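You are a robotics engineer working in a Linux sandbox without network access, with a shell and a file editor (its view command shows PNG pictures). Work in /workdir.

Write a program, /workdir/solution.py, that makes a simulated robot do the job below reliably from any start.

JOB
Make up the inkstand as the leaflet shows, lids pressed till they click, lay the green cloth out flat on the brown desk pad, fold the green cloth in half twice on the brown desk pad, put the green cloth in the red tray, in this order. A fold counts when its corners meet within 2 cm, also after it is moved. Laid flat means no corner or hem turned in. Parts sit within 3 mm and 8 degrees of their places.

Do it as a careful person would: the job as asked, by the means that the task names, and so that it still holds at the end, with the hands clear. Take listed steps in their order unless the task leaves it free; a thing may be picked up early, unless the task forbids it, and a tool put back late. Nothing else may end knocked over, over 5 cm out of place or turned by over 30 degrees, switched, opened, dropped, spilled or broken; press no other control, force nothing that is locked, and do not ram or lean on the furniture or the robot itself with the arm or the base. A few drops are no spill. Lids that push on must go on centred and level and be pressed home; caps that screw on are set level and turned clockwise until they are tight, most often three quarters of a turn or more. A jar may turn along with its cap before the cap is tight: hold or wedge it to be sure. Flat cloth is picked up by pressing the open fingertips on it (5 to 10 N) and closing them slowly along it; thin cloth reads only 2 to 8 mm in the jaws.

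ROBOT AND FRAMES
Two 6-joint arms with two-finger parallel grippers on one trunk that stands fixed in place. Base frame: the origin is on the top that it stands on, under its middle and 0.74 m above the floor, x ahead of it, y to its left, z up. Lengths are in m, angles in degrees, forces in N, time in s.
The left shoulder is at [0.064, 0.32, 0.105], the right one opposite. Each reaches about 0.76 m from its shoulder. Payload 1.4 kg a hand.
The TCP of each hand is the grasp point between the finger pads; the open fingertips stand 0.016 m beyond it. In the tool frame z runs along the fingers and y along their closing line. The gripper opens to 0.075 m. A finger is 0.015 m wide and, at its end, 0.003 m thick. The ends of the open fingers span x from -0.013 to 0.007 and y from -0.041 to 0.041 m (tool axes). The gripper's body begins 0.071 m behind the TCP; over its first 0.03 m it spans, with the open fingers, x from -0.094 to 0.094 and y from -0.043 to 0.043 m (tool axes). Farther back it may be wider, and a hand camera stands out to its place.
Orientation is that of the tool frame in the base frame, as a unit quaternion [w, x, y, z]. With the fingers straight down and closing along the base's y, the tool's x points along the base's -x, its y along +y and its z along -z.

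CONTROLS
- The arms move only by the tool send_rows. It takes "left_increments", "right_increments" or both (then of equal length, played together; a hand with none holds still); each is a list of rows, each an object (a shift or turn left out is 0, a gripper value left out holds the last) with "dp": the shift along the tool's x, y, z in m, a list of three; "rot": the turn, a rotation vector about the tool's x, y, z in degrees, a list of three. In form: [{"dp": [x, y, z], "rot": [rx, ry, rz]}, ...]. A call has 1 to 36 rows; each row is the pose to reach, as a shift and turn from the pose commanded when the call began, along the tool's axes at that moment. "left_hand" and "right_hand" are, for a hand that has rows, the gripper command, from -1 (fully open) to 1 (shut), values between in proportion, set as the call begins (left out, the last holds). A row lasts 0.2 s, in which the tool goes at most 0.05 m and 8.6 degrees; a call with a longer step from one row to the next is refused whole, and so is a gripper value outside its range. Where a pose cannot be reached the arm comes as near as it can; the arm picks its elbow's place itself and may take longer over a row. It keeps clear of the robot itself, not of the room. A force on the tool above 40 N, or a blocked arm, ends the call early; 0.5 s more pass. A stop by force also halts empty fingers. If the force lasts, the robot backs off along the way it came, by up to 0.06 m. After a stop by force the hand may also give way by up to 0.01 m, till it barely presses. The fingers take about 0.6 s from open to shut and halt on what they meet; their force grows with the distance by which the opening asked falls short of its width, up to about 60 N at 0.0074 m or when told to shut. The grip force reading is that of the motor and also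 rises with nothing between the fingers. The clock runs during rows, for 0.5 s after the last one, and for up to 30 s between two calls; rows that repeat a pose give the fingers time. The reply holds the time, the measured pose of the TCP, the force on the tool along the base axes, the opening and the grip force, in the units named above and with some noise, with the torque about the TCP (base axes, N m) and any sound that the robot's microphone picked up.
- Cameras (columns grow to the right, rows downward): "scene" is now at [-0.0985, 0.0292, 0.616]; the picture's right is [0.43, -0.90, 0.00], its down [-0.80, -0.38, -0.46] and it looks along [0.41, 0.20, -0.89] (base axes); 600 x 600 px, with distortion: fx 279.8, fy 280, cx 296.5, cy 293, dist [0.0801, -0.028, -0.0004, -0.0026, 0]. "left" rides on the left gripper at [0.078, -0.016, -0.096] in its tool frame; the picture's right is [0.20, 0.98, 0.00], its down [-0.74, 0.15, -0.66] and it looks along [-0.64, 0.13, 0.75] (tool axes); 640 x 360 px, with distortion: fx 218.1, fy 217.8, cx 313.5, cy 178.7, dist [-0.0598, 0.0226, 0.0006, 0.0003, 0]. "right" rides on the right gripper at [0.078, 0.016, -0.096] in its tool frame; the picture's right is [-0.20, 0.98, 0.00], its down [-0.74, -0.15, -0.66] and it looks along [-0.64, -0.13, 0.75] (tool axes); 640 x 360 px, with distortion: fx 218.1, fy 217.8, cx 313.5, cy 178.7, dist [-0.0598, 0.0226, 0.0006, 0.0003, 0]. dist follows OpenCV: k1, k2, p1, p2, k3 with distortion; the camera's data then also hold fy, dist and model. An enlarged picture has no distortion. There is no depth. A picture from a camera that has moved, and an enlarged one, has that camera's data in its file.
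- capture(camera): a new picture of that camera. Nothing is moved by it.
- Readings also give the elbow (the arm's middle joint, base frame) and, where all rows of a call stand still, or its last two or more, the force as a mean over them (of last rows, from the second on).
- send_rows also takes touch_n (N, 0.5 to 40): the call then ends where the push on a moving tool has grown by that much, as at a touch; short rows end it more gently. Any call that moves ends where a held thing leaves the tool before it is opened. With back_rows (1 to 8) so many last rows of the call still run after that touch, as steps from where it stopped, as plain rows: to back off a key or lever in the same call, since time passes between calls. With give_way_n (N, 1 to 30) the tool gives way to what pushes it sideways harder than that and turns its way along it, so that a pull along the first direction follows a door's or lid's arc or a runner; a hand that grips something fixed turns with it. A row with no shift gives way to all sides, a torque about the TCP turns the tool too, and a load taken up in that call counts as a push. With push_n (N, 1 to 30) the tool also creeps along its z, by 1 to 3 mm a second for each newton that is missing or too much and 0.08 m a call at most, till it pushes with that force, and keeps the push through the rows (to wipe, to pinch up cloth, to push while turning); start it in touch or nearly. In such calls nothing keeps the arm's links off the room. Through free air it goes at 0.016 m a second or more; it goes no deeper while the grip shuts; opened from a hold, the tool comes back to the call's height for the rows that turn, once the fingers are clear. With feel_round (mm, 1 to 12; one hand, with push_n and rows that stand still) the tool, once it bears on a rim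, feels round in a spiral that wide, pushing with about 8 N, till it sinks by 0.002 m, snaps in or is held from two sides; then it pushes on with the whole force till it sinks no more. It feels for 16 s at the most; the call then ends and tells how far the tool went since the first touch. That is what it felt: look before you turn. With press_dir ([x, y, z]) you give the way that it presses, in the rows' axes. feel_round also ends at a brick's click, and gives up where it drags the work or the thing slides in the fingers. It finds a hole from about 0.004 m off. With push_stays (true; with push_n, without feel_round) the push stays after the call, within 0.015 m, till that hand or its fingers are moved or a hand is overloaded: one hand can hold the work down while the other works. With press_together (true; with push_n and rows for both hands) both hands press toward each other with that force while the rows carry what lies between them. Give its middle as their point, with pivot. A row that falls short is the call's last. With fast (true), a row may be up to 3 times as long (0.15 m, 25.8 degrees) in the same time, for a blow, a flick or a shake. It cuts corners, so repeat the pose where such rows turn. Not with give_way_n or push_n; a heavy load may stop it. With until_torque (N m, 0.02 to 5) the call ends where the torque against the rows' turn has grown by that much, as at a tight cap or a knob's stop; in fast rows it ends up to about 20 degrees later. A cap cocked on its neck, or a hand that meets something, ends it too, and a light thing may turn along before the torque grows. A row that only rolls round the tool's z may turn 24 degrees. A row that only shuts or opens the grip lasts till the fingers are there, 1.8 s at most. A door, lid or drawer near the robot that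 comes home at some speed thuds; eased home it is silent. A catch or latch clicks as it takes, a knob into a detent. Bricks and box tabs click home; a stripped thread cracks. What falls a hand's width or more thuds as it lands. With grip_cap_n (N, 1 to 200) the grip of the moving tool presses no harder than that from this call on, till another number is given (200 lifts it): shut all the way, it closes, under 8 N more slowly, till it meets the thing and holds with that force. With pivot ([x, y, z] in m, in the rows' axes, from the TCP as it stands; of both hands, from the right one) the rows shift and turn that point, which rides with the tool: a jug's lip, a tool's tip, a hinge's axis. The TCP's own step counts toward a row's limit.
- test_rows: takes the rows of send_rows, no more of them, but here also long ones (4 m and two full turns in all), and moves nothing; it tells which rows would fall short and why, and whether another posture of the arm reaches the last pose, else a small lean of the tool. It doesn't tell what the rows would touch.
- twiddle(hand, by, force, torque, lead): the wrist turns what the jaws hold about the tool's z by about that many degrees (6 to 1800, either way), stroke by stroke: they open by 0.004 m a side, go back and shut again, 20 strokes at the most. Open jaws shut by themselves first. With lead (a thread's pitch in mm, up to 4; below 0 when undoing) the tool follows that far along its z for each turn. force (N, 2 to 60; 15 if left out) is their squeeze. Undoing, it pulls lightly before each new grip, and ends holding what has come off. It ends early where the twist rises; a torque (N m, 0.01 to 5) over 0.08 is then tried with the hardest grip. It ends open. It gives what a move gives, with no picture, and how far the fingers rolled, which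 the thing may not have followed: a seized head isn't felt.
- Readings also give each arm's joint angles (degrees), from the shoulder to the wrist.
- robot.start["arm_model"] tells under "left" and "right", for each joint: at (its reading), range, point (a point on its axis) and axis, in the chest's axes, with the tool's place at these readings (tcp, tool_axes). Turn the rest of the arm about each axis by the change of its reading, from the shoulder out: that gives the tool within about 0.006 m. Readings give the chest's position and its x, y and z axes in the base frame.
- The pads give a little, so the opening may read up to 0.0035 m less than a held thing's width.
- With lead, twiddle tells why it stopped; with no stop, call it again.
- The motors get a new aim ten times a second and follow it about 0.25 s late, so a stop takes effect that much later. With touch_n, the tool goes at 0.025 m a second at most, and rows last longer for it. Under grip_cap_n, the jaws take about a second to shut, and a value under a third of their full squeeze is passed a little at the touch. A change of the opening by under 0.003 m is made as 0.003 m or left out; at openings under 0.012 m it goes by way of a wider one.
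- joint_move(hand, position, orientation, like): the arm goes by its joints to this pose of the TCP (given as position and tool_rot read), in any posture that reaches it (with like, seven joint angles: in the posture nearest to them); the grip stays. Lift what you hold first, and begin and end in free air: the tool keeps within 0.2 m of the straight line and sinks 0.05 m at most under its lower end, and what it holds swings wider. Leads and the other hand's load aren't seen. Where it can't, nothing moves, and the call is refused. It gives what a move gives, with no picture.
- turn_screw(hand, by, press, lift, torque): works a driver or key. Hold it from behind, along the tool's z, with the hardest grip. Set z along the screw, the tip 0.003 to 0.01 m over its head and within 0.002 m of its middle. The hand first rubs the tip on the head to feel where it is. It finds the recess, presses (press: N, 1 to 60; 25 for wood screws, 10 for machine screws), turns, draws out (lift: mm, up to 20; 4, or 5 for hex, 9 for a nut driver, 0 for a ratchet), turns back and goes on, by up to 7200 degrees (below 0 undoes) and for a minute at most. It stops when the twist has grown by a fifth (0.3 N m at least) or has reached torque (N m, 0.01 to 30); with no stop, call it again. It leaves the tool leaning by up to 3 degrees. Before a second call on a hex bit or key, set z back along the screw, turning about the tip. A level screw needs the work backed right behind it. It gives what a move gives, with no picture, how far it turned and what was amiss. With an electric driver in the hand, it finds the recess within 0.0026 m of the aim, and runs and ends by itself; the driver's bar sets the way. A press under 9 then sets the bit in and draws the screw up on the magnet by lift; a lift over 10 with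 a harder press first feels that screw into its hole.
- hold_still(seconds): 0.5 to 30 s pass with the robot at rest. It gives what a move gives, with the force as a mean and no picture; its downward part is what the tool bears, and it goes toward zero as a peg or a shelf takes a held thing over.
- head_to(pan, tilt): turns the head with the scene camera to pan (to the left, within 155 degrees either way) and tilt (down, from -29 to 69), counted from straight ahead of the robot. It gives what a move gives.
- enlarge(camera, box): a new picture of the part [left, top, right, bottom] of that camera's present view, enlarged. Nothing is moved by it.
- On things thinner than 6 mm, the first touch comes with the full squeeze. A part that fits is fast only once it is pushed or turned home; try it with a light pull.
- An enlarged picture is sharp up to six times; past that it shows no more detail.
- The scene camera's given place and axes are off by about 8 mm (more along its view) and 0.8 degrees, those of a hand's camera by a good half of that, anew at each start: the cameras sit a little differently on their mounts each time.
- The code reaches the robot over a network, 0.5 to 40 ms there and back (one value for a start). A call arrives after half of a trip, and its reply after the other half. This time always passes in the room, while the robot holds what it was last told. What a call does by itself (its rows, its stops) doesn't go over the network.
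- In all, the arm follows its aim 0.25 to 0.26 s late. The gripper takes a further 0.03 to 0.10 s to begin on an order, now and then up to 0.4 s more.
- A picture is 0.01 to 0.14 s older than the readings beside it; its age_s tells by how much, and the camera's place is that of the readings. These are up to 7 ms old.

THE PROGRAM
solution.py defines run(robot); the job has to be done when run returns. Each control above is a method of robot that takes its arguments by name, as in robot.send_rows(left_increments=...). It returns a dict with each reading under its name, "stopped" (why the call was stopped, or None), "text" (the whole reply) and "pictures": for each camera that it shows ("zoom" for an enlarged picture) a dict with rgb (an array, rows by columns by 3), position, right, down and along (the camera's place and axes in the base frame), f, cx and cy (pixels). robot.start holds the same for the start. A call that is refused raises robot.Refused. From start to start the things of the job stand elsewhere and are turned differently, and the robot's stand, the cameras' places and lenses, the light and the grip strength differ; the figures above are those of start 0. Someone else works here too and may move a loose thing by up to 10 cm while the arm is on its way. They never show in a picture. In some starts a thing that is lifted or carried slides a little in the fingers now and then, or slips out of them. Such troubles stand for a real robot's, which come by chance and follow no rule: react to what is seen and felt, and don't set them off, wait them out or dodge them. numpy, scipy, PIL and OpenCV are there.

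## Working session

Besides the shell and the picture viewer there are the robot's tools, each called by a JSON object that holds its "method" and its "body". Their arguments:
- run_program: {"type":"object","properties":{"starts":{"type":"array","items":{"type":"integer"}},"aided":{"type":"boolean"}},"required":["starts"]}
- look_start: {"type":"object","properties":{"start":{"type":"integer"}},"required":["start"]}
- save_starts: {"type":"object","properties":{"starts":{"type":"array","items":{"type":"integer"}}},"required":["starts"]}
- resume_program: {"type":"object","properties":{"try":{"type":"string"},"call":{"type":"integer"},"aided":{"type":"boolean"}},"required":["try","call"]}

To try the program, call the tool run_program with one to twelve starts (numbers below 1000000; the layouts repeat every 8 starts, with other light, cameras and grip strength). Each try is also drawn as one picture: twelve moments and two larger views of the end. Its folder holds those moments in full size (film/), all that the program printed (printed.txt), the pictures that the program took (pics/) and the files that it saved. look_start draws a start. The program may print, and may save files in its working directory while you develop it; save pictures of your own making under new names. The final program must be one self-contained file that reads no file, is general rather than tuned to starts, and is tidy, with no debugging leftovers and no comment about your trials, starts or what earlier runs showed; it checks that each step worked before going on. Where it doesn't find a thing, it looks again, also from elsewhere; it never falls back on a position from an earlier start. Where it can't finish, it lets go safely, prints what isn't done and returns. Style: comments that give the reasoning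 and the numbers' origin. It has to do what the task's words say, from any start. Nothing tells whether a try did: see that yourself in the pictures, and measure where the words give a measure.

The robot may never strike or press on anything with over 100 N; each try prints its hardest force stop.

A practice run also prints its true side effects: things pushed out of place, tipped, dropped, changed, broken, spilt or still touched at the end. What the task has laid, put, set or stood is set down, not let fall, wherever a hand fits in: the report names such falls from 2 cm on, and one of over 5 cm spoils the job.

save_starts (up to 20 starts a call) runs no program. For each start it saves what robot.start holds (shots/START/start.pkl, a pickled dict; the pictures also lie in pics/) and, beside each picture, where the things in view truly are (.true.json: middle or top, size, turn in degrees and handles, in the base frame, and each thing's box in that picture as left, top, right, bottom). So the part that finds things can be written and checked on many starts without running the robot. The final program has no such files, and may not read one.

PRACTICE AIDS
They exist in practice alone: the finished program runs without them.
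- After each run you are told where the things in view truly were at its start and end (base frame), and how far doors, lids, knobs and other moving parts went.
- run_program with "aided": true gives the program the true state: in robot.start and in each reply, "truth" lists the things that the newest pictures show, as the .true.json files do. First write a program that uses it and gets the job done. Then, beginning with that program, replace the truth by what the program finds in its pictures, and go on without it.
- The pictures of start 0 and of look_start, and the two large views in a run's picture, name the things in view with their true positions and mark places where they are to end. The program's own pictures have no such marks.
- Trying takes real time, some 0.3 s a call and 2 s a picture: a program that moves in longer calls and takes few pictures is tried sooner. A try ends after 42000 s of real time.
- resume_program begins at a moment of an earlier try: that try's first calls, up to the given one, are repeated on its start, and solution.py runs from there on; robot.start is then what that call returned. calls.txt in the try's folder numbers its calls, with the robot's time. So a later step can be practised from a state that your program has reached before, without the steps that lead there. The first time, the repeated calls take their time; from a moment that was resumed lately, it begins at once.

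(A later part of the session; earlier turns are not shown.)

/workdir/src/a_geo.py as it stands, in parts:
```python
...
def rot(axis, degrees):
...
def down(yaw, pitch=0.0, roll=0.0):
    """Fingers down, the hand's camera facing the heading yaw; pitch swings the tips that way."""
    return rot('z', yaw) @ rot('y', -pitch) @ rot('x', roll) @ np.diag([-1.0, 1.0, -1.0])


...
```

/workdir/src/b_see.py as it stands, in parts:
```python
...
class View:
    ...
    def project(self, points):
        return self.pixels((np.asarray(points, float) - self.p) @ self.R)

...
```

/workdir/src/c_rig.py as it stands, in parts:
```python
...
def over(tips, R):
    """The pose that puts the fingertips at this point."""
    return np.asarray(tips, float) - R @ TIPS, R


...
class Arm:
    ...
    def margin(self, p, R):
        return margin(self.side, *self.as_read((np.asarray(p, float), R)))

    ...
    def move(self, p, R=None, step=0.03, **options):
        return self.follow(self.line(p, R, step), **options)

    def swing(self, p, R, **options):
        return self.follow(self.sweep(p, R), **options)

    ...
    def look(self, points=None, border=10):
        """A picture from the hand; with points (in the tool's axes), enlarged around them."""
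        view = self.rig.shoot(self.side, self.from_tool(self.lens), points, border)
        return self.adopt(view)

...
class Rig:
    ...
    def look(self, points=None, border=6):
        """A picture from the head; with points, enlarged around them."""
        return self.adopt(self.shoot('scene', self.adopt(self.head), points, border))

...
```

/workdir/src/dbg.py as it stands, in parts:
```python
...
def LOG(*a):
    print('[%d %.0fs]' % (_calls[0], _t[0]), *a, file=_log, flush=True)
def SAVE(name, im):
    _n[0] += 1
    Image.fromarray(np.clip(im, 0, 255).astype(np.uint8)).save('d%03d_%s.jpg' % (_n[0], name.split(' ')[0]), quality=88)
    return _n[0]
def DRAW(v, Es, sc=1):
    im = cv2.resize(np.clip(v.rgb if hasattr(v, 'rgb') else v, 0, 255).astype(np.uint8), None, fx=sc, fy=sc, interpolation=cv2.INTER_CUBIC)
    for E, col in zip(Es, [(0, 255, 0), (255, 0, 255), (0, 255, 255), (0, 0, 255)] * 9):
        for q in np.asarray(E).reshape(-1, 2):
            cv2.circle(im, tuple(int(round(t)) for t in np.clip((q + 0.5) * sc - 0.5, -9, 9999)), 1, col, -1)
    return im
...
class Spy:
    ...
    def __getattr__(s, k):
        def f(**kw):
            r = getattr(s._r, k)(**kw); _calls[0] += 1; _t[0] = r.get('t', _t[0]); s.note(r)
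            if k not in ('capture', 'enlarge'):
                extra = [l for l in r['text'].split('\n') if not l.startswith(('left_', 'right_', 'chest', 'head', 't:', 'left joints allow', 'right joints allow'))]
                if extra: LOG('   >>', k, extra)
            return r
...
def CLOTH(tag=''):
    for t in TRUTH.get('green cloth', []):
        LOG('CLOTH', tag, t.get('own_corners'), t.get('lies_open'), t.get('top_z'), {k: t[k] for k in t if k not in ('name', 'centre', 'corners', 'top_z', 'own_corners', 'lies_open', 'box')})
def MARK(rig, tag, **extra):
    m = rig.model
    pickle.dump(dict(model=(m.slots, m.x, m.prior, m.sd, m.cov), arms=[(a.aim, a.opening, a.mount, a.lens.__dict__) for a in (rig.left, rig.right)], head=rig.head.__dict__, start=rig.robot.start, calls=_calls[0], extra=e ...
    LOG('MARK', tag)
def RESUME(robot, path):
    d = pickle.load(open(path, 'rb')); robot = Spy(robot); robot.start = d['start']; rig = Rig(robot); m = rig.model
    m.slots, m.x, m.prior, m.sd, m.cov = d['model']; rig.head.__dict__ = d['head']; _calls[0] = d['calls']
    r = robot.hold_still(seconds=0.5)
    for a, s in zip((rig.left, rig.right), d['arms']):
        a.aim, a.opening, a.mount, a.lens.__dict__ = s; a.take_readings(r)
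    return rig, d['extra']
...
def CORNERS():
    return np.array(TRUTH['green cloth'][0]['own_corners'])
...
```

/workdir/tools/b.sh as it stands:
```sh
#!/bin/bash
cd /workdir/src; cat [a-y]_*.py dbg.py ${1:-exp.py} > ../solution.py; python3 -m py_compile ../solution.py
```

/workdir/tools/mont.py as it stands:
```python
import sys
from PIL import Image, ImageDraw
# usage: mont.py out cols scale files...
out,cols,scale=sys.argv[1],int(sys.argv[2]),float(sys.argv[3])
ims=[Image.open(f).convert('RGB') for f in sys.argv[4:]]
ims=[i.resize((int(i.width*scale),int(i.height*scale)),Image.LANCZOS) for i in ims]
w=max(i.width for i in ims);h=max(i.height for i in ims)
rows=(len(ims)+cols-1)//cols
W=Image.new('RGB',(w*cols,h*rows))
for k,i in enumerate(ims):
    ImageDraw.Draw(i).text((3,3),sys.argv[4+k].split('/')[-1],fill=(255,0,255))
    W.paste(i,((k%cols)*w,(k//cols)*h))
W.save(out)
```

{"method": "run_program", "body": {"starts": [0,1,2,5], "aided": true}}

```text
start 0: the program crashed; ended at 150 s after 78 calls; force stops 1, the hardest at 43 N; side effects: signing cloth is still touched; picture: runs/018_start0/film.png
truly, at the start (base frame, m): inkstand base middle [0.11, 0.538, 0.015], turned 94.0 degrees; inkwell middle [0.278, 0.631, 0.027], turned 97.0 degrees; pen socket middle [0.375, 0.525, 0.022], turned 92.0 degrees; desk pen middle [0.355, 0.474, 0.066], turned 92.0 degrees; inkwell middle [0.35, 0.634, 0.027], turned 88.0 degrees; pen socket middle [0.259, 0.522, 0.022], turned 92.0 degrees; desk pen middle [0.283, 0.471, 0.066], turned 92.0 degrees; sand shaker middle [0.317, 0.524, 0.028], turned 92.0 degrees; inkwell lid middle [0.351, 0.574, 0.015], turned 92.0 degrees; inkwell lid middle [0.279, 0.571, 0.015], turned 92.0 degrees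; green cloth middle [0.185, 0.217, 0.025], its own corners [[0.276, 0.157, 0.006], [0.256, 0.236, 0.001], [0.128, 0.3, 0.001], [0.152, 0.144, 0.001]], 18% lying open; brown desk pad top [0.2, 0.215, 0.0], turned 90.0 degrees; red tray inside top [0.235, -0.137, 0.005], turned 90.0 degrees; inkstand leaflet middle [-0.139, 0.569, 0.133], turned 78.0 degrees; red tray middle [0.235, -0.137, 0.011], turned 90.0 degrees; inkstand parts tray middle [0.316, 0.558, 0.019], turned 92.0 degrees
truly, at the end (base frame, m): inkstand base middle [0.11, 0.538, 0.015], turned 94.0 degrees; inkwell middle [0.278, 0.631, 0.027], turned 97.0 degrees; pen socket middle [0.375, 0.525, 0.022], turned 92.0 degrees; desk pen middle [0.355, 0.474, 0.066], turned 92.0 degrees; inkwell middle [0.35, 0.634, 0.027], turned 88.0 degrees; pen socket middle [0.259, 0.522, 0.022], turned 92.0 degrees; desk pen middle [0.283, 0.471, 0.066], turned 92.0 degrees; sand shaker middle [0.317, 0.524, 0.028], turned 92.0 degrees; inkwell lid middle [0.351, 0.574, 0.015], turned 92.0 degrees; inkwell lid middle [0.279, 0.571, 0.015], turned 92.0 degrees; green cloth middle [0.381, 0.301, 0.202], its own corners [[0.313, 0.271, 0.267], [0.365, 0.25, 0.096], [0.405, 0.327, 0.041], [0.367, 0.356, 0.161]], 10% lying open; brown desk pad top [0.2, 0.215, 0.0], turned 90.0 degrees; red tray inside top [0.235, -0.137, 0.005], turned 90.0 degrees; red tray middle [0.235, -0.137, 0.011], turned 90.0 degrees; inkstand parts tray middle [0.316, 0.558, 0.019], turned 92.0 degrees
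Traceback (most recent call last):
  File "solution.py", line 1096, in run
    spread_out(rig)
    ~~~~~~~~~~^^^^^
  File "solution.py", line 999, in spread_out
    lay_down(rig, far[i] + 0.02)
    ~~~~~~~~^^^^^^^^^^^^^^^^^^^^
  File "solution.py", line 950, in lay_down
    LOG('span', now, span, s, np.array(pulls), L.width, R.width)
                           ^
UnboundLocalError: cannot access local variable 's' where it is not associated with a value

start 1: the program ran to its end; ended at 361 s after 168 calls; force stops 0; side effects: none; picture: runs/018_start1/film.png
truly, at the start (base frame, m): inkstand base middle [0.113, 0.559, 0.015], turned 86.0 degrees; inkwell middle [0.294, 0.633, 0.027], turned 88.0 degrees; pen socket middle [0.374, 0.513, 0.022], turned 83.0 degrees; desk pen middle [0.346, 0.465, 0.066], turned 83.0 degrees; inkwell middle [0.366, 0.624, 0.027], turned 79.0 degrees; pen socket middle [0.26, 0.527, 0.022], turned 83.0 degrees; desk pen middle [0.273, 0.477, 0.066], turned 82.0 degrees; sand shaker middle [0.317, 0.52, 0.028], turned 83.0 degrees; inkwell lid middle [0.358, 0.564, 0.015], turned 83.0 degrees; inkwell lid middle [0.287, 0.573, 0.015], turned 83.0 degrees; green cloth middle [0.185, 0.217, 0.025], its own corners [[0.276, 0.157, 0.006], [0.256, 0.236, 0.001], [0.128, 0.3, 0.001], [0.152, 0.144, 0.001]], 18% lying open; brown desk pad top [0.2, 0.215, 0.0], turned 90.0 degrees; red tray inside top [0.264, -0.156, 0.005], turned 95.0 degrees; red tray middle [0.264, -0.156, 0.011], turned 95.0 degrees; inkstand parts tray middle [0.321, 0.554, 0.019], turned 83.0 degrees; inkstand leaflet middle [-0.153, 0.447, 0.133], turned 82.0 degrees
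truly, at the end (base frame, m): inkstand base middle [0.113, 0.559, 0.015], turned 86.0 degrees; pen socket middle [0.374, 0.513, 0.022], turned 83.0 degrees; desk pen middle [0.346, 0.465, 0.066], turned 83.0 degrees; desk pen middle [0.273, 0.477, 0.066], turned 82.0 degrees; sand shaker middle [0.317, 0.52, 0.028], turned 83.0 degrees; inkwell lid middle [0.358, 0.564, 0.015], turned 83.0 degrees; green cloth middle [0.185, 0.163, 0.01], its own corners [[0.223, 0.144, 0.01], [0.165, 0.004, 0.002], [0.355, 0.193, 0.011], [0.131, 0.324, 0.001]], 47% lying open; brown desk pad top [0.2, 0.215, 0.0], turned 90.0 degrees; red tray inside top [0.264, -0.157, 0.005], turned 95.0 degrees; red tray middle [0.264, -0.157, 0.011], turned 95.0 degrees; inkstand parts tray middle [0.321, 0.554, 0.019], turned 83.0 degrees

start 2: the program ran to its end; ended at 392 s after 213 calls; force stops 2, the hardest at 57 N; side effects: none; picture: runs/018_start2/film.png
truly, at the start (base frame, m): inkstand base middle [0.108, 0.549, 0.015], turned 91.0 degrees; inkwell middle [0.267, 0.623, 0.027], turned 97.0 degrees; pen socket middle [0.364, 0.516, 0.022], turned 92.0 degrees; desk pen middle [0.344, 0.465, 0.066], turned 92.0 degrees; inkwell middle [0.339, 0.625, 0.027], turned 88.0 degrees; pen socket middle [0.249, 0.513, 0.022], turned 92.0 degrees; desk pen middle [0.272, 0.463, 0.066], turned 92.0 degrees; sand shaker middle [0.307, 0.515, 0.028], turned 92.0 degrees; inkwell lid middle [0.341, 0.565, 0.015], turned 92.0 degrees; inkwell lid middle [0.269, 0.563, 0.015], turned 92.0 degrees; green cloth middle [0.185, 0.217, 0.025], its own corners [[0.276, 0.157, 0.006], [0.256, 0.236, 0.001], [0.128, 0.3, 0.001], [0.152, 0.144, 0.001]], 18% lying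 open; brown desk pad top [0.2, 0.215, 0.0], turned 90.0 degrees; red tray inside top [0.275, -0.128, 0.005], turned 69.0 degrees; red tray middle [0.275, -0.128, 0.011], turned 69.0 degrees; inkstand leaflet middle [-0.145, 0.495, 0.133], turned 89.0 degrees; inkstand parts tray middle [0.306, 0.549, 0.019], turned 92.0 degrees
truly, at the end (base frame, m): inkstand base middle [0.108, 0.549, 0.015], turned 91.0 degrees; pen socket middle [0.364, 0.516, 0.022], turned 92.0 degrees; desk pen middle [0.342, 0.465, 0.066], turned 85.0 degrees; desk pen middle [0.275, 0.464, 0.066], turned 97.0 degrees; sand shaker middle [0.307, 0.515, 0.028], turned 92.0 degrees; inkwell lid middle [0.341, 0.565, 0.015], turned 92.0 degrees; green cloth middle [0.234, 0.35, 0.013], its own corners [[0.325, 0.258, 0.001], [0.278, 0.302, 0.002], [0.141, 0.32, 0.017], [0.318, 0.402, 0.007]], 29% lying open; brown desk pad top [0.2, 0.215, 0.0], turned 90.0 degrees; red tray inside top [0.275, -0.128, 0.005], turned 69.0 degrees; inkstand parts tray middle [0.306, 0.549, 0.019], turned 92.0 degrees; red tray middle [0.275, -0.128, 0.011], turned 69.0 degrees

start 5: the program ran to its end; ended at 457 s after 209 calls; force stops 0; side effects: none; picture: runs/018_start5/film.png
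truly, at the start (base frame, m): inkstand base middle [0.112, 0.537, 0.015], turned 93.0 degrees; inkwell middle [0.264, 0.61, 0.027], turned 95.0 degrees; pen socket middle [0.358, 0.501, 0.022], turned 90.0 degrees; desk pen middle [0.336, 0.45, 0.066], turned 90.0 degrees; inkwell middle [0.336, 0.61, 0.027], turned 86.0 degrees; pen socket middle [0.242, 0.501, 0.022], turned 90.0 degrees; desk pen middle [0.264, 0.45, 0.066], turned 90.0 degrees; sand shaker middle [0.3, 0.501, 0.028], turned 90.0 degrees; inkwell lid middle [0.336, 0.55, 0.015], turned 90.0 degrees; inkwell lid middle [0.264, 0.55, 0.015], turned 90.0 degrees; green cloth middle [0.185, 0.217, 0.025], its own corners [[0.276, 0.157, 0.006], [0.256, 0.236, 0.001], [0.128, 0.3, 0.001], [0.152, 0.144, 0.001]], 18% lying open; brown desk pad top [0.2, 0.215, 0.0], turned 90.0 degrees; red tray inside top [0.273, -0.152, 0.005], turned 83.0 degrees; inkstand parts tray middle [0.3, 0.535, 0.019], turned 90.0 degrees; red tray middle [0.273, -0.152, 0.011], turned 83.0 degrees; inkstand leaflet middle [-0.114, 0.584, 0.133], turned 88.0 degrees
truly, at the end (base frame, m): inkstand base middle [0.112, 0.537, 0.015], turned 93.0 degrees; pen socket middle [0.358, 0.501, 0.022], turned 90.0 degrees; desk pen middle [0.336, 0.45, 0.066], turned 90.0 degrees; pen socket middle [0.242, 0.501, 0.022], turned 90.0 degrees; desk pen middle [0.264, 0.45, 0.066], turned 90.0 degrees; sand shaker middle [0.3, 0.501, 0.028], turned 90.0 degrees; inkwell lid middle [0.336, 0.55, 0.015], turned 90.0 degrees; green cloth middle [0.208, 0.167, 0.006], its own corners [[0.14, -0.031, 0.001], [0.347, 0.173, 0.001], [0.118, 0.345, 0.001], [0.297, 0.154, 0.013]], 49% lying open; brown desk pad top [0.2, 0.215, 0.0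], turned 90.0 degrees; red tray inside top [0.273, -0.152, 0.005], turned 83.0 degrees; red tray middle [0.273, -0.152, 0.011], turned 83.0 degrees; inkstand parts tray middle [0.3, 0.535, 0.019], turned 90.0 degrees; inkstand leaflet middle [-0.114, 0.584, 0.133], turned 88.0 degrees
```

```bash
cd /workdir; for d in runs/018_*; do echo $d; cut -c1-260 $d/log.txt | grep -v MARK | grep -E "span|CLOTH [0-9]|>>" | cut -c1-200; done; python3 tools/mont.py pics/m.png 8 0.42 runs/018_start*/d*.jpg
```

```text
runs/018_start0
[48 67s] CLOTH 1 free area 0.19 [[0.276, 0.157, 0.006], [0.256, 0.236, 0.001], [0.128, 0.3, 0.001], [0.152, 0.144, 0.001]] 0.18 0.092 {}
[55 88s] CLOTH 2 kite area 0.26 [[0.336, 0.383, 0.104], [0.29, 0.345, 0.036], [0.353, 0.29, 0.001], [0.219, 0.35, 0.001]] 0.2 0.114 {}
[62 106s]    >> send_rows ["right hand out of reach, approached as far as the arm can: row 10 (row 10: the arm can't take that pose from this posture; short by 0.025 m and 1.0 degrees)"]
[64 106s] CLOTH 3 kite area 0.28 [[0.261, 0.262, 0.018], [0.291, 0.268, 0.006], [0.316, 0.153, 0.16], [0.244, 0.265, 0.001]] 0.19 0.2 {}
[74 134s] CLOTH 4 kite area 0.25 [[0.257, 0.363, 0.064], [0.33, 0.27, 0.007], [0.394, 0.299, 0.001], [0.309, 0.405, 0.001]] 0.18 0.12 {}
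[75 141s]    >> send_rows ['stops so far: 1, the hardest at 43 N', 'stopped in row 32 (right hand): the force on the tool passed its limit at 43 N (the readings are from after the stop); the commanded
[76 142s]    >> send_rows ['stops so far: 1, the hardest at 43 N']
[77 146s]    >> send_rows ['stops so far: 1, the hardest at 43 N']
[78 150s]    >> send_rows ['stops so far: 1, the hardest at 43 N']
runs/018_start1
[48 68s] CLOTH 1 free area 0.19 [[0.276, 0.157, 0.006], [0.256, 0.236, 0.001], [0.128, 0.3, 0.001], [0.152, 0.144, 0.001]] 0.18 0.092 {}
[55 89s] CLOTH 2 kite area 0.28 [[0.308, 0.369, 0.094], [0.331, 0.347, 0.006], [0.325, 0.223, 0.001], [0.234, 0.261, 0.018]] 0.22 0.125 {}
[62 109s]    >> send_rows ['right hand out of reach, approached as far as the arm can: row 25 (row 25: the arm is stretched; short by 0.017 m and 3.0 degrees)']
[64 109s] CLOTH 3 kite area 0.35 [[0.256, 0.314, 0.001], [0.355, 0.234, 0.105], [0.281, 0.278, 0.374], [0.325, 0.216, 0.107]] 0.11 0.387 {}
[68 125s]    >> send_rows ['stopped in row 12 (left hand): the held thing left the tool; the commanded pose is now the measured one']
[74 136s] span 0.3953817663702607 0.4096558724877823 0.4353817663702607 [ 0.65  1.4   1.45 -0.3   1.45  1.45] 0.0 0.0016
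[81 149s] CLOTH 5 free area 0.38 [[0.359, 0.081, 0.025], [0.362, -0.076, 0.036], [0.12, -0.074, 0.03], [0.358, -0.187, 0.006]] 0.38 0.06 {}
[93 183s] span 0.25726474791413223 0.26 0.28726474791413226 [-0.85  1.15  2.    2.1  -0.85] 0.0013 0.0
[100 197s] CLOTH 7 free area 0.40 [[0.148, 0.291, 0.016], [0.369, 0.423, 0.001], [0.387, 0.16, 0.004], [0.41, 0.403, 0.001]] 0.37 0.059 {}
[113 228s] span 0.18482254732779374 0.26 0.22482254732779378 [-0.55  1.9  -0.15  2.3   5.15  7.15] 0.0021 0.0018
[117 238s]    >> send_rows ["left hand out of reach, approached as far as the arm can: row 7 (row 7: the arm would meet the robot's body; short by 0.008 m and 8.0 degrees)"]
[120 241s] CLOTH 9 free area 0.36 [[0.317, 0.327, 0.004], [0.101, 0.262, 0.003], [0.159, 0.035, 0.024], [0.135, 0.284, 0.016]] 0.34 0.029 {}
[127 266s] CLOTH 10 kite area 0.23 [[0.352, 0.284, 0.013], [0.229, 0.323, 0.004], [0.335, 0.391, 0.136], [0.206, 0.322, 0.002]] 0.17 0.136 {}
[137 294s] CLOTH 11 kite area 0.30 [[0.23, -0.137, 0.022], [0.287, -0.062, 0.048], [0.324, 0.043, 0.002], [0.282, 0.077, 0.001]] 0.21 0.127 {}
[147 320s] CLOTH 12 kite area 0.36 [[0.262, 0.329, 0.001], [0.377, 0.192, 0.008], [0.256, 0.337, 0.008], [0.313, 0.421, 0.099]] 0.24 0.125 {}
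[161 347s] span 0.1949856014322548 0.2474912506004663 0.27498560143225487 [ 1.75 -1.    0.1   2.2  -0.4   1.95  1.65 -0.6   2.85 -0.4 ] 0.0023 0.0021
[168 361s] CLOTH 14 free area 0.51 [[0.223, 0.144, 0.01], [0.165, 0.004, 0.002], [0.355, 0.193, 0.011], [0.131, 0.324, 0.001]] 0.47 0.034 {}
runs/018_start2
[48 68s] CLOTH 1 free area 0.19 [[0.276, 0.157, 0.006], [0.256, 0.236, 0.001], [0.128, 0.3, 0.001], [0.152, 0.144, 0.001]] 0.18 0.092 {}
[55 90s] CLOTH 2 kite area 0.27 [[0.306, 0.361, 0.095], [0.315, 0.332, 0.003], [0.34, 0.226, 0.001], [0.184, 0.294, 0.008]] 0.22 0.121 {}
[62 110s]    >> send_rows ['right hand out of reach, approached as far as the arm can: row 22 (row 22: the arm is stretched; short by 0.025 m and 4.0 degrees)']
[64 110s] CLOTH 3 kite area 0.28 [[0.355, 0.311, 0.001], [0.338, 0.293, 0.129], [0.3, 0.308, 0.358], [0.306, 0.269, 0.096]] 0.09 0.381 {}
[65 114s]    >> send_rows ['stops so far: 1, the hardest at 57 N', 'stopped in row 14 (left hand): the force on the tool passed its limit at 57 N (the readings are from after the stop); the commanded 
[66 115s]    >> send_rows ['stops so far: 1, the hardest at 57 N']
[67 118s]    >> send_rows ['stops so far: 1, the hardest at 57 N']
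[68 124s]    >> send_rows ['stops so far: 1, the hardest at 57 N']
[69 126s]    >> send_rows ['stops so far: 2, the hardest at 57 N', 'stopped in row 6 (right hand): the arm was blocked; the commanded pose is now the measured one']
[70 127s]    >> send_rows ['right hand out of reach, approached as far as the arm can: row 1 (row 1: joint 3, 4 at its end (1 is at the shoulder); short by 0.013 m and 2.0 degrees)', 'stops so far: 2,
[71 128s]    >> send_rows ['right hand out of reach, approached as far as the arm can: row 1 (row 1: joint 3, 4 at its end (1 is at the shoulder); short by 0.013 m and 2.0 degrees)', 'stops so far: 2,
[72 128s]    >> send_rows ['right hand out of reach, approached as far as the arm can: row 1 (row 1: joint 3, 4 at its end (1 is at the shoulder); short by 0.016 m and 2.0 degrees)', 'stops so far: 2,
[73 129s]    >> send_rows ['right hand out of reach, approached as far as the arm can: row 1 (row 1: joint 3, 4 at its end (1 is at the shoulder); short by 0.017 m and 2.0 degrees)', 'stops so far: 2,
[74 130s]    >> send_rows ['right hand out of reach, approached as far as the arm can: row 1 (row 1: joint 3, 4 at its end (1 is at the shoulder); short by 0.019 m and 2.0 degrees)', 'stops so far: 2,
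[75 131s]    >> send_rows ['right hand out of reach, approached as far as the arm can: row 1 (row 1: joint 3, 4 at its end (1 is at the shoulder); short by 0.019 m and 2.0 degrees)', 'stops so far: 2,
[76 132s]    >> send_rows ['right hand out of reach, approached as far as the arm can: row 1 (row 1: joint 3, 4 at its end (1 is at the shoulder); short by 0.019 m and 2.0 degrees)', 'stops so far: 2,
[77 132s]    >> send_rows ['right hand out of reach, approached as far as the arm can: row 1 (row 1: joint 3, 4 at its end (1 is at the shoulder); short by 0.021 m and 3.0 degrees)', 'stops so far: 2,
[78 133s]    >> send_rows ['right hand out of reach, approached as far as the arm can: row 1 (row 1: joint 3, 4 at its end (1 is at the shoulder); short by 0.02 m and 3.0 degrees)', 'stops so far: 2, 
[79 134s]    >> send_rows ['right hand out of reach, approached as far as the arm can: row 1 (row 1: joint 3, 4 at its end (1 is at the shoulder); short by 0.023 m and 3.0 degrees)', 'stops so far: 2,
[80 135s]    >> send_rows ['right hand out of reach, approached as far as the arm can: row 1 (row 1: joint 3, 4 at its end (1 is at the shoulder); short by 0.025 m and 3.0 degrees)', 'stops so far: 2,
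[80 135s] span 0.32261313381434975 0.3964854167884355 0.42261313381434984 [-0.1  -0.3   1.45  0.5   0.65  1.15  0.5  -0.1   0.75  0.6   0.4   0.3 ] 0.0 0.0018
[82 136s]    >> send_rows ['right hand out of reach, approached as far as the arm can: row 1 (row 1: joint 3, 4 at its end (1 is at the shoulder); short by 0.02 m and 2.0 degrees)', 'stops so far: 2, 
[83 137s]    >> send_rows ['stops so far: 2, the hardest at 57 N']
[84 138s]    >> send_rows ['right hand out of reach, approached as far as the arm can: row 1 (row 1: joint 3, 4 at its end (1 is at the shoulder); short by 0.01 m and 4.0 degrees)', 'stops so far: 2, 
[85 138s]    >> send_rows ['right hand out of reach, approached as far as the arm can: row 1 (row 1: joint 3, 4 at its end (1 is at the shoulder); short by 0.03 m and 5.0 degrees)', 'stops so far: 2, 
[87 138s] CLOTH 5 free area 0.26 [[0.347, 0.21, 0.001], [0.475, 0.053, -0.006], [0.446, -0.028, -0.045], [0.371, 0.001, 0.001]] 0.24 0.064 {}
[88 143s]    >> send_rows ['left hand out of reach, approached as far as the arm can: row 17 (row 17: the arm would meet the other arm; short by 0.032 m and 3.0 degrees)', 'stops so far: 2, the hardes
[89 144s]    >> send_rows ["left hand out of reach, approached as far as the arm can: row 2 (row 2: the arm would meet the robot's body; short by 0.0 m and 0.0 degrees)", 'stops so far: 2, the hardest
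[90 146s]    >> send_rows ["left hand out of reach, approached as far as the arm can: row 2 (row 2: the arm would meet the robot's body; short by 0.0 m and 0.0 degrees)", 'stops so far: 2, the hardest
[91 147s]    >> send_rows ['left hand out of reach, approached as far as the arm can: row 1 (row 1: the arm would meet the other arm; short by 0.013 m and 4.0 degrees)', 'stops so far: 2, the hardest 
[93 147s] CLOTH 6 kite area 0.26 [[0.347, 0.21, 0.001], [0.475, 0.053, -0.006], [0.446, -0.028, -0.045], [0.371, 0.001, 0.001]] 0.24 0.064 {}
[94 148s]    >> send_rows ['right hand out of reach, approached as far as the arm can: row 1 (row 1: the arm would meet the other arm; short by 0.029 m and 3.0 degrees)', 'stops so far: 2, the hardest
[95 149s]    >> send_rows ['right hand out of reach, approached as far as the arm can: row 1 (row 1: joint 3, 4 at its end (1 is at the shoulder); short by 0.0 m and 0.0 degrees)', 'stops so far: 2, t
[96 151s]    >> send_rows ['right hand out of reach, approached as far as the arm can: row 2 (row 2: joint 3, 4 at its end (1 is at the shoulder); short by 0.0 m and 0.0 degrees)', 'the left forearm l
[97 152s]    >> send_rows ['stops so far: 2, the hardest at 57 N']
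[98 154s]    >> send_rows ['left hand out of reach, approached as far as the arm can: row 3 (row 3: the arm would meet the other arm; short by 0.008 m and 9.0 degrees)', 'stops so far: 2, the hardest 
[99 158s]    >> send_rows ['stops so far: 2, the hardest at 57 N']
[100 159s]    >> send_rows ['right hand out of reach, approached as far as the arm can: row 1 (row 1: joint 3, 4 at its end (1 is at the shoulder); short by 0.023 m and 6.0 degrees)', 'stops so far: 2
[102 159s] CLOTH 7 kite area 0.26 [[0.347, 0.21, 0.001], [0.475, 0.053, -0.006], [0.446, -0.028, -0.045], [0.371, 0.001, 0.001]] 0.24 0.064 {}
[103 164s]    >> send_rows ['left hand out of reach, approached as far as the arm can: row 18 (row 18: the arm would meet the other arm; short by 0.005 m and 0.0 degrees)', 'stops so far: 2, the harde
[104 165s]    >> send_rows ["left hand out of reach, approached as far as the arm can: row 1 (row 1: the arm would meet the robot's body; short by 0.0 m and 0.0 degrees)", 'stops so far: 2, the hardes
[105 167s]    >> send_rows ["left hand out of reach, approached as far as the arm can: row 2 (row 2: the arm would meet the robot's body; short by 0.0 m and 0.0 degrees)", 'stops so far: 2, the hardes
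[106 168s]    >> send_rows ['right hand out of reach, approached as far as the arm can: row 1 (row 1: joint 3, 4 at its end (1 is at the shoulder); short by 0.013 m and 6.0 degrees)', 'stops so far: 2
[107 169s]    >> send_rows ['left hand out of reach, approached as far as the arm can: row 5 (row 5: joint 6 at its end (1 is at the shoulder); short by 0.001 m and 5.0 degrees)', 'stops so far: 2, th
[108 170s]    >> send_rows ['left hand out of reach, approached as far as the arm can: row 1 (row 1: joint 6 at its end (1 is at the shoulder); short by 0.002 m and 7.0 degrees)', 'stops so far: 2, th
[109 171s]    >> send_rows ['left hand out of reach, approached as far as the arm can: row 1 (row 1: joint 6 at its end (1 is at the shoulder); short by 0.002 m and 7.0 degrees)', 'stops so far: 2, th
[110 172s]    >> send_rows ['left hand out of reach, approached as far as the arm can: row 1 (row 1: joint 6 at its end (1 is at the shoulder); short by 0.002 m and 7.0 degrees)', 'stops so far: 2, th
[111 173s]    >> send_rows ['left hand out of reach, approached as far as the arm can: row 1 (row 1: joint 6 at its end (1 is at the shoulder); short by 0.002 m and 7.0 degrees)', 'stops so far: 2, th
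[112 174s]    >> send_rows ['left hand out of reach, approached as far as the arm can: row 1 (row 1: joint 6 at its end (1 is at the shoulder); short by 0.002 m and 7.0 degrees)', 'stops so far: 2, th
[113 174s]    >> send_rows ['left hand out of reach, approached as far as the arm can: row 1 (row 1: joint 6 at its end (1 is at the shoulder); short by 0.002 m and 7.0 degrees)', 'stops so far: 2, th
[114 175s]    >> send_rows ['left hand out of reach, approached as far as the arm can: row 1 (row 1: joint 6 at its end (1 is at the shoulder); short by 0.002 m and 7.0 degrees)', 'stops so far: 2, th
[115 176s]    >> send_rows ['left hand out of reach, approached as far as the arm can: row 1 (row 1: joint 6 at its end (1 is at the shoulder); short by 0.001 m and 7.0 degrees)', 'stops so far: 2, th
[116 177s]    >> send_rows ['left hand out of reach, approached as far as the arm can: row 1 (row 1: joint 6 at its end (1 is at the shoulder); short by 0.001 m and 7.0 degrees)', 'stops so far: 2, th
[117 178s]    >> send_rows ['left hand out of reach, approached as far as the arm can: row 1 (row 1: joint 6 at its end (1 is at the shoulder); short by 0.001 m and 7.0 degrees)', 'stops so far: 2, th
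[118 179s]    >> send_rows ['left hand out of reach, approached as far as the arm can: row 1 (row 1: joint 6 at its end (1 is at the shoulder); short by 0.002 m and 7.0 degrees)', 'stops so far: 2, th
[119 180s]    >> send_rows ['left hand out of reach, approached as far as the arm can: row 1 (row 1: joint 6 at its end (1 is at the shoulder); short by 0.002 m and 7.0 degrees)', 'stops so far: 2, th
[120 180s]    >> send_rows ['left hand out of reach, approached as far as the arm can: row 1 (row 1: joint 6 at its end (1 is at the shoulder); short by 0.002 m and 7.0 degrees)', 'stops so far: 2, th
[121 181s]    >> send_rows ['left hand out of reach, approached as far as the arm can: row 1 (row 1: joint 6 at its end (1 is at the shoulder); short by 0.002 m and 7.0 degrees)', 'stops so far: 2, th
[122 182s]    >> send_rows ['left hand out of reach, approached as far as the arm can: row 1 (row 1: joint 6 at its end (1 is at the shoulder); short by 0.002 m and 7.0 degrees)', 'stops so far: 2, th
[123 183s]    >> send_rows ['left hand out of reach, approached as far as the arm can: row 1 (row 1: joint 6 at its end (1 is at the shoulder); short by 0.002 m and 7.0 degrees)', 'stops so far: 2, th
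[124 184s]    >> send_rows ['left hand out of reach, approached as far as the arm can: row 1 (row 1: joint 6 at its end (1 is at the shoulder); short by 0.001 m and 7.0 degrees)', 'stops so far: 2, th
[124 184s] span 0.2303730400687498 0.36792019665725273 0.39037304006874995 [ 0.95 -1.   -0.2   0.1   0.5   1.15  1.1   2.2  -0.9   0.7  -0.75  1.2   1.3   0.55  0.75  0.2   1.    2.9 ] 0.0 0.0
[126 185s]    >> send_rows ['left hand out of reach, approached as far as the arm can: row 1 (row 1: joint 6 at its end (1 is at the shoulder); short by 0.002 m and 7.0 degrees)', 'stops so far: 2, th
[127 186s]    >> send_rows ['stops so far: 2, the hardest at 57 N']
[128 187s]    >> send_rows ['left hand out of reach, approached as far as the arm can: row 1 (row 1: joint 6 at its end (1 is at the shoulder); short by 0.002 m and 7.0 degrees)', 'stops so far: 2, th
[129 191s]    >> send_rows ['stops so far: 2, the hardest at 57 N']
[131 191s] CLOTH 9 free area 0.25 [[0.347, 0.21, 0.001], [0.475, 0.053, -0.006], [0.446, -0.028, -0.045], [0.371, 0.001, 0.001]] 0.24 0.064 {}
[132 197s]    >> send_rows ['stops so far: 2, the hardest at 57 N']
[133 199s]    >> send_rows ['stops so far: 2, the hardest at 57 N']
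[134 202s]    >> send_rows ['stops so far: 2, the hardest at 57 N']
[135 210s]    >> send_rows ['stops so far: 2, the hardest at 57 N']
[136 214s]    >> send_rows ['stops so far: 2, the hardest at 57 N']
[138 214s] CLOTH 10 kite area 0.22 [[0.227, 0.38, 0.024], [0.317, 0.28, 0.003], [0.363, 0.349, 0.023], [0.23, 0.361, 0.022]] 0.14 0.136 {}
[139 222s]    >> send_rows ['stops so far: 2, the hardest at 57 N']
[140 224s]    >> send_rows ['stops so far: 2, the hardest at 57 N']
[141 225s]    >> send_rows ['right hand out of reach, approached as far as the arm can: row 1 (row 1: joint 4 at its end (1 is at the shoulder); short by 0.0 m and 0.0 degrees)', 'stops so far: 2, the
[142 226s]    >> send_rows ['right hand out of reach, approached as far as the arm can: row 1 (row 1: joint 4 at its end (1 is at the shoulder); short by 0.0 m and 0.0 degrees)', 'stops so far: 2, the
[143 228s]    >> send_rows ['stops so far: 2, the hardest at 57 N']
[144 229s]    >> send_rows ['stops so far: 2, the hardest at 57 N']
[145 231s]    >> send_rows ['stops so far: 2, the hardest at 57 N']
[146 232s]    >> send_rows ['right hand out of reach, approached as far as the arm can: row 4 (row 4: joint 4 at its end (1 is at the shoulder); short by 0.008 m and 2.0 degrees)', 'stops so far: 2, t
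[148 232s] CLOTH 11 kite area 0.20 [[0.228, 0.378, 0.024], [0.318, 0.28, 0.003], [0.359, 0.365, 0.001], [0.228, 0.352, 0.006]] 0.16 0.097 {}
[149 237s]    >> send_rows ['stops so far: 2, the hardest at 57 N']
[150 239s]    >> send_rows ['stops so far: 2, the hardest at 57 N']
[151 242s]    >> send_rows ['stops so far: 2, the hardest at 57 N']
[152 243s]    >> send_rows ['stops so far: 2, the hardest at 57 N']
[153 245s]    >> send_rows ['stops so far: 2, the hardest at 57 N']
[154 249s]    >> send_rows ['stops so far: 2, the hardest at 57 N']
[155 257s]    >> send_rows ['stops so far: 2, the hardest at 57 N']
[156 262s]    >> send_rows ['stops so far: 2, the hardest at 57 N']
[158 262s] CLOTH 12 kite area 0.27 [[0.369, 0.184, 0.001], [0.3, 0.248, 0.015], [0.321, 0.405, 0.076], [0.262, 0.249, 0.001]] 0.23 0.105 {}
[159 268s]    >> send_rows ['stops so far: 2, the hardest at 57 N']
[160 269s]    >> send_rows ['stops so far: 2, the hardest at 57 N']
[161 272s]    >> send_rows ['stops so far: 2, the hardest at 57 N']
[162 276s]    >> send_rows ['right hand out of reach, approached as far as the arm can: row 17 (row 17: joint 4 at its end (1 is at the shoulder); short by 0.011 m and 1.0 degrees)', 'stops so far: 2,
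[163 278s]    >> send_rows ['stops so far: 2, the hardest at 57 N']
[164 279s]    >> send_rows ['stops so far: 2, the hardest at 57 N']
[165 281s]    >> send_rows ['stops so far: 2, the hardest at 57 N']
[166 282s]    >> send_rows ['stops so far: 2, the hardest at 57 N']
[167 283s]    >> send_rows ['stops so far: 2, the hardest at 57 N']
[168 284s]    >> send_rows ['stops so far: 2, the hardest at 57 N']
[169 285s]    >> send_rows ['stops so far: 2, the hardest at 57 N']
[170 286s]    >> send_rows ['stops so far: 2, the hardest at 57 N']
[171 288s]    >> send_rows ['stops so far: 2, the hardest at 57 N']
[172 289s]    >> send_rows ['stops so far: 2, the hardest at 57 N']
[172 289s] span 0.1951986485030256 0.2518301108074094 0.27519864850302567 [ 0.95  0.8   0.55  1.55  2.35  0.2   1.6  -0.45  1.55 -1.2 ] 0.0018 0.0023
[174 296s]    >> send_rows ['stops so far: 2, the hardest at 57 N']
[175 297s]    >> send_rows ['stops so far: 2, the hardest at 57 N']
[176 298s]    >> send_rows ['stops so far: 2, the hardest at 57 N']
[177 302s]    >> send_rows ['stops so far: 2, the hardest at 57 N']
[179 302s] CLOTH 14 free area 0.24 [[0.136, 0.013, 0.001], [0.182, 0.1, 0.001], [0.128, 0.279, 0.001], [0.242, 0.116, 0.002]] 0.24 0.038 {}
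[180 308s]    >> send_rows ['stops so far: 2, the hardest at 57 N']
[181 310s]    >> send_rows ['stops so far: 2, the hardest at 57 N']
[182 313s]    >> send_rows ['stops so far: 2, the hardest at 57 N']
[183 321s]    >> send_rows ['stops so far: 2, the hardest at 57 N']
[184 325s]    >> send_rows ['stops so far: 2, the hardest at 57 N']
[186 325s] CLOTH 15 kite area 0.28 [[0.35, 0.303, 0.004], [0.324, 0.252, 0.001], [0.291, 0.271, 0.004], [0.291, 0.398, 0.069]] 0.23 0.112 {}
[187 334s]    >> send_rows ['stops so far: 2, the hardest at 57 N']
[188 335s]    >> send_rows ['stops so far: 3, the hardest at 57 N', 'stopped in row 4 (right hand): the force on the tool passed its limit at 46 N (the readings are from after the stop); the commanded
[189 336s]    >> send_rows ['stops so far: 3, the hardest at 57 N']
[190 340s]    >> send_rows ['stops so far: 3, the hardest at 57 N']
[191 341s]    >> send_rows ['stops so far: 3, the hardest at 57 N']
[192 343s]    >> send_rows ['stops so far: 3, the hardest at 57 N']
[193 344s]    >> send_rows ['stops so far: 3, the hardest at 57 N']
[194 352s]    >> send_rows ['stops so far: 3, the hardest at 57 N']
[195 357s]    >> send_rows ['stops so far: 3, the hardest at 57 N']
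[197 357s] CLOTH 16 kite area 0.37 [[0.342, 0.241, 0.002], [0.305, 0.19, 0.003], [0.272, 0.201, 0.003], [0.278, 0.404, 0.001]] 0.32 0.048 {}
[198 362s]    >> send_rows ['stops so far: 3, the hardest at 57 N']
[199 364s]    >> send_rows ['stops so far: 3, the hardest at 57 N']
[200 367s]    >> send_rows ['stops so far: 3, the hardest at 57 N']
[201 372s]    >> send_rows ['stops so far: 3, the hardest at 57 N']
[202 373s]    >> send_rows ['stops so far: 3, the hardest at 57 N']
[203 374s]    >> send_rows ['stops so far: 3, the hardest at 57 N']
[204 376s]    >> send_rows ['stops so far: 3, the hardest at 57 N']
[205 377s]    >> send_rows ['stops so far: 3, the hardest at 57 N']
[206 378s]    >> send_rows ['stops so far: 3, the hardest at 57 N']
[206 378s] span 0.31438981696977025 0.32309294138221323 0.3443898169697703 [ 0.1   1.05  1.2  -0.35 -0.25] 0.0026 0.0
[208 385s]    >> send_rows ['stops so far: 3, the hardest at 57 N']
[209 386s]    >> send_rows ['stops so far: 3, the hardest at 57 N']
[210 388s]    >> send_rows ['stops so far: 3, the hardest at 57 N']
[211 392s]    >> send_rows ['stops so far: 3, the hardest at 57 N']
[213 392s] CLOTH 18 free area 0.28 [[0.325, 0.258, 0.001], [0.278, 0.302, 0.002], [0.141, 0.32, 0.017], [0.318, 0.402, 0.007]] 0.29 0.044 {}
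runs/018_start5
[48 70s] CLOTH 1 free area 0.19 [[0.276, 0.157, 0.006], [0.256, 0.236, 0.001], [0.128, 0.3, 0.001], [0.152, 0.144, 0.001]] 0.18 0.092 {}
[55 91s] CLOTH 2 kite area 0.24 [[0.319, 0.379, 0.092], [0.39, 0.396, 0.001], [0.336, 0.269, 0.001], [0.282, 0.293, 0.006]] 0.21 0.126 {}
[62 113s]    >> send_rows ["right hand out of reach, approached as far as the arm can: row 10 (row 10: the arm can't take that pose from this posture; short by 0.025 m and 1.0 degrees)"]
[64 113s] CLOTH 3 kite area 0.24 [[0.338, 0.323, 0.004], [0.39, 0.401, 0.001], [0.335, 0.276, 0.001], [0.282, 0.294, 0.006]] 0.2 0.068 {}
[74 142s] CLOTH 4 kite area 0.46 [[0.315, 0.382, 0.009], [0.33, 0.412, 0.067], [0.326, 0.278, 0.001], [0.358, 0.126, 0.001]] 0.37 0.099 {}
[87 167s] span 0.2684646856471507 0.31055587366657994 0.33846468564715076 [-1.2   1.6  -0.9  -0.7   1.1   1.15  0.9   1.5   1.15] 0.0014 0.0022
[94 179s] CLOTH 6 free area 0.52 [[0.312, 0.185, 0.001], [0.152, 0.344, 0.013], [0.318, 0.103, 0.001], [0.15, -0.012, 0.001]] 0.5 0.031 {}
[101 204s]    >> send_rows ['stopped in row 4 (right hand): the held thing left the tool; the commanded pose is now the measured one']
[108 216s] span 0.23797531776265943 0.26 0.2879753177626595 [ 0.4  -2.05  2.3   1.    0.85  1.5   0.75] 0.0022 0.0
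[115 229s] CLOTH 8 free area 0.27 [[0.363, 0.337, 0.016], [0.144, 0.302, 0.042], [0.38, 0.253, 0.002], [0.222, 0.261, 0.001]] 0.25 0.042 {}
[122 250s] CLOTH 9 kite area 0.30 [[0.363, 0.36, 0.066], [0.35, 0.3, 0.001], [0.312, 0.211, 0.004], [0.213, 0.334, 0.001]] 0.23 0.113 {}
[132 278s] CLOTH 10 kite area 0.38 [[0.328, 0.147, 0.001], [0.272, 0.008, 0.005], [0.313, -0.074, 0.095], [0.24, 0.005, 0.038]] 0.33 0.114 {}
[142 304s] CLOTH 11 kite area 0.32 [[0.301, 0.389, 0.083], [0.312, 0.318, 0.008], [0.352, 0.202, 0.008], [0.377, 0.38, 0.0]] 0.25 0.12 {}
[155 330s] span 0.1909261990568453 0.23400952745487036 0.26092619905684533 [ 0.65  1.95  1.05  1.4  -1.1   1.8   2.25  1.25  1.75] 0.0018 0.0018
[162 343s] CLOTH 13 free area 0.40 [[0.117, 0.287, 0.001], [0.272, 0.121, 0.001], [0.116, 0.031, 0.017], [0.368, 0.18, 0.001]] 0.38 0.044 {}
[169 366s] CLOTH 14 kite area 0.36 [[0.271, 0.105, 0.007], [0.296, 0.364, 0.001], [0.302, 0.376, 0.096], [0.249, 0.31, 0.001]] 0.3 0.11 {}
[179 392s] CLOTH 15 kite area 0.34 [[0.271, -0.11, 0.113], [0.287, 0.002, 0.001], [0.223, 0.209, 0.007], [0.265, 0.0, 0.001]] 0.31 0.113 {}
[189 418s] CLOTH 16 kite area 0.38 [[0.294, 0.126, 0.008], [0.347, 0.356, 0.001], [0.315, 0.403, 0.094], [0.292, 0.309, 0.001]] 0.32 0.123 {}
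[202 444s] span 0.2589108238336974 0.3040799817351107 0.32891082383369746 [0.95 2.15 1.9  1.3  1.75 1.5  1.45 2.1  1.6 ] 0.0018 0.0014
[209 457s] CLOTH 18 free area 0.51 [[0.14, -0.031, 0.001], [0.347, 0.173, 0.001], [0.118, 0.345, 0.001], [0.297, 0.154, 0.013]] 0.49 0.024 {}
```

View /workdir/pics/m.png

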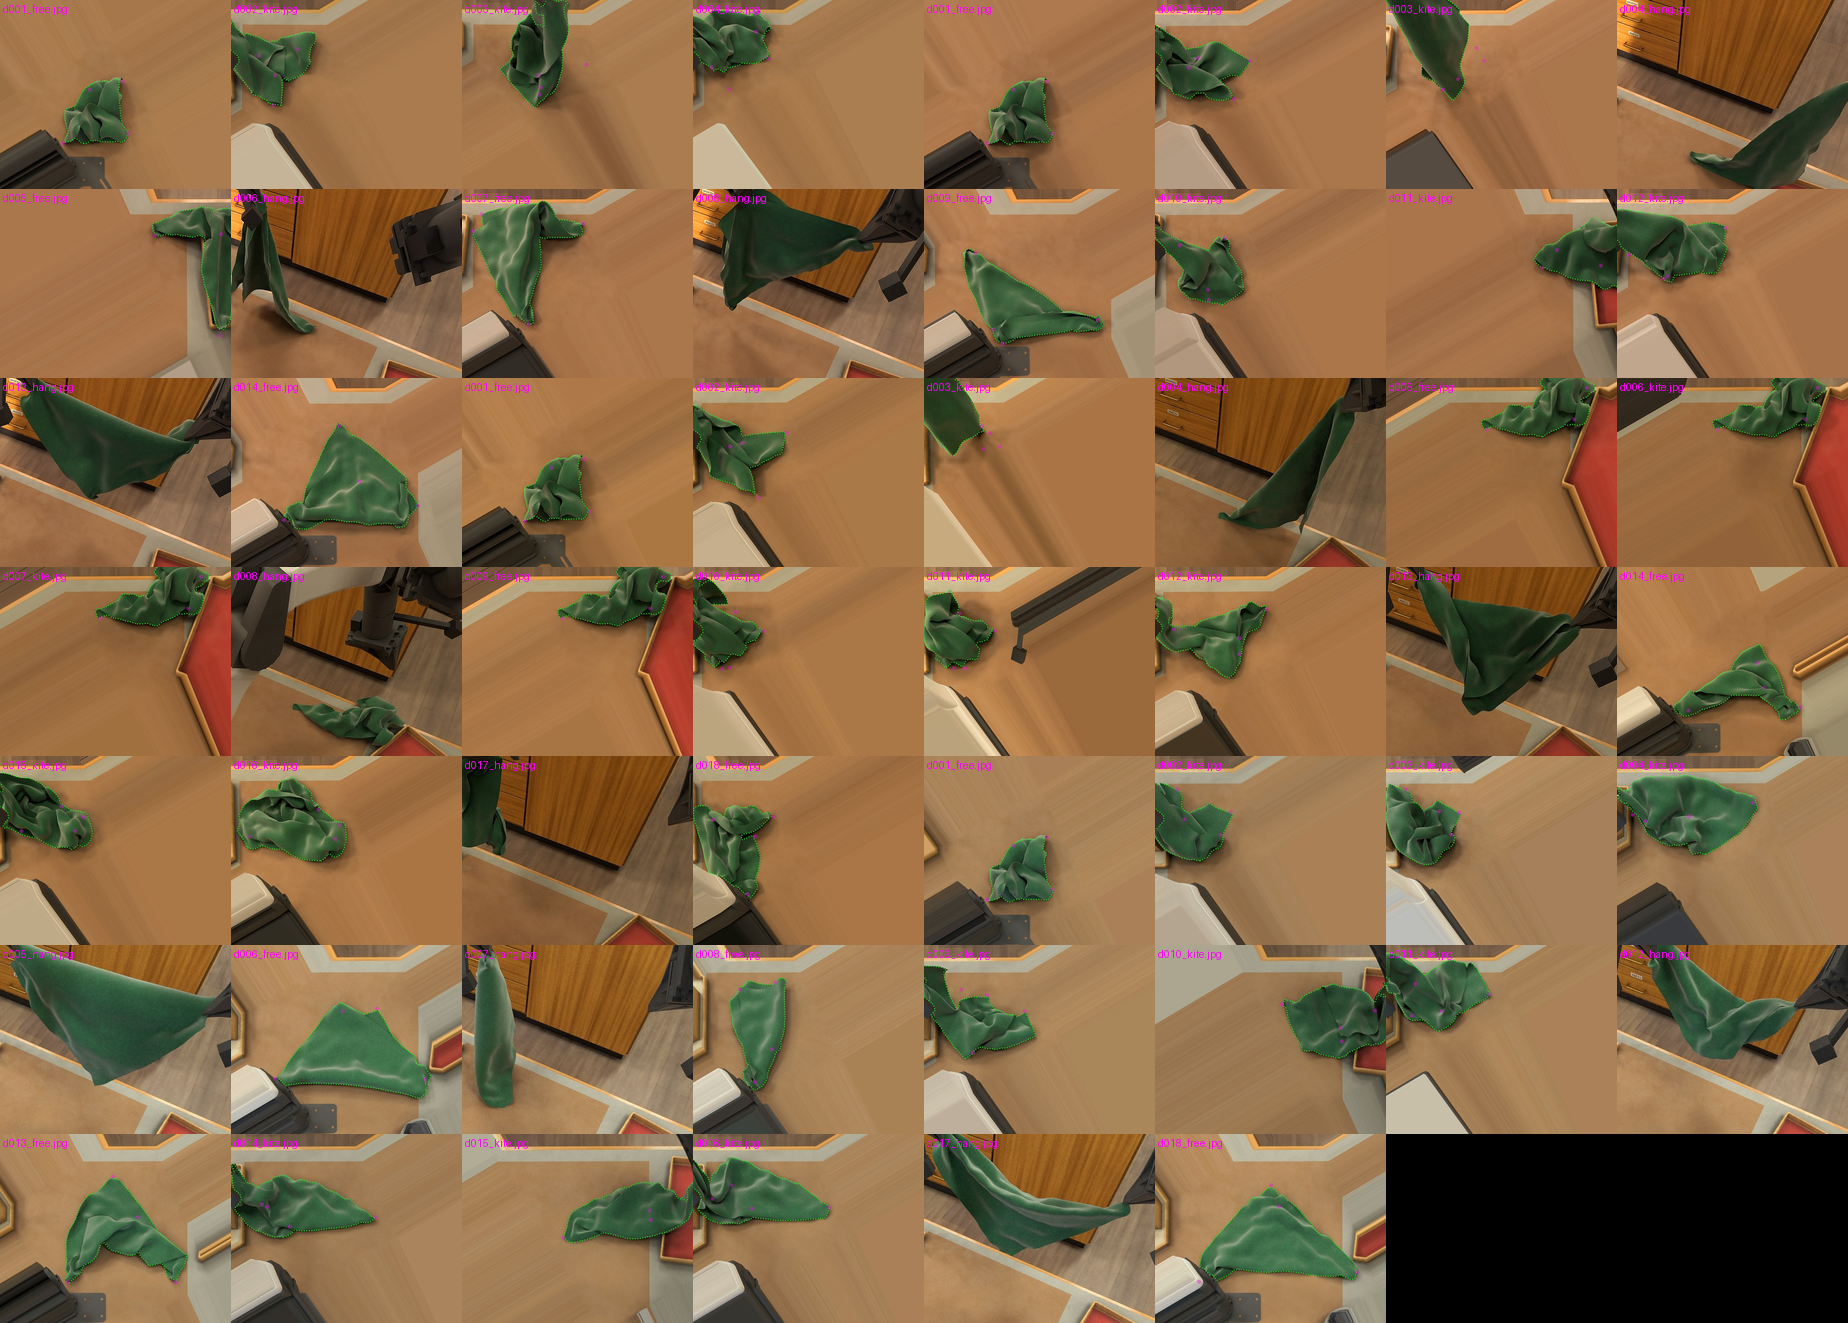

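```bash
cd /workdir
sed -i "s/'left joints allow', 'right joints allow'))\]/'left joints allow', 'right joints allow', 'stops so far'))]/" src/dbg.py
cat > src/exp.py <<'EOF'
def run(robot):
    rig, e = RESUME(robot, '/workdir/runs/013_start0/mark_hang.pkl'); L, R = rig.left, rig.right
    L.swing([0.33, 0.33, 0.2], down(0, 40))
    H = np.array([0.36, 0.04, 0.43])
    R.move(*over(H, down(48, 72)))
    L.swing([0.24, 0.19, 0.15], down(-50, 40))
    B = H + np.array([[x, y, z] for x in (-0.08, 0.08) for y in (-0.08, 0.08) for z in (-0.42, -0.15)])
    for yaw, roll in ((48, 0), (5, 0), (5, 70), (90, 0), (90, -70)):
        pose = over(H, down(yaw, 72) @ rot('z', roll)); LOG(yaw, roll, R.margin(*pose))
        R.move(*pose); rig.robot.hold_still(seconds=1)
        v = rig.look(B); CLOTH(); SAVE('head', DRAW(v, [[], v.project(CORNERS())])[100:460])
        v = L.look(); SAVE('hand', DRAW(v.rgb * 1.3, [[], v.project(CORNERS())]))
        MARK(rig, 'h%d_%d' % (yaw, roll))
EOF
tools/b.sh
```

```text
(no output)
```

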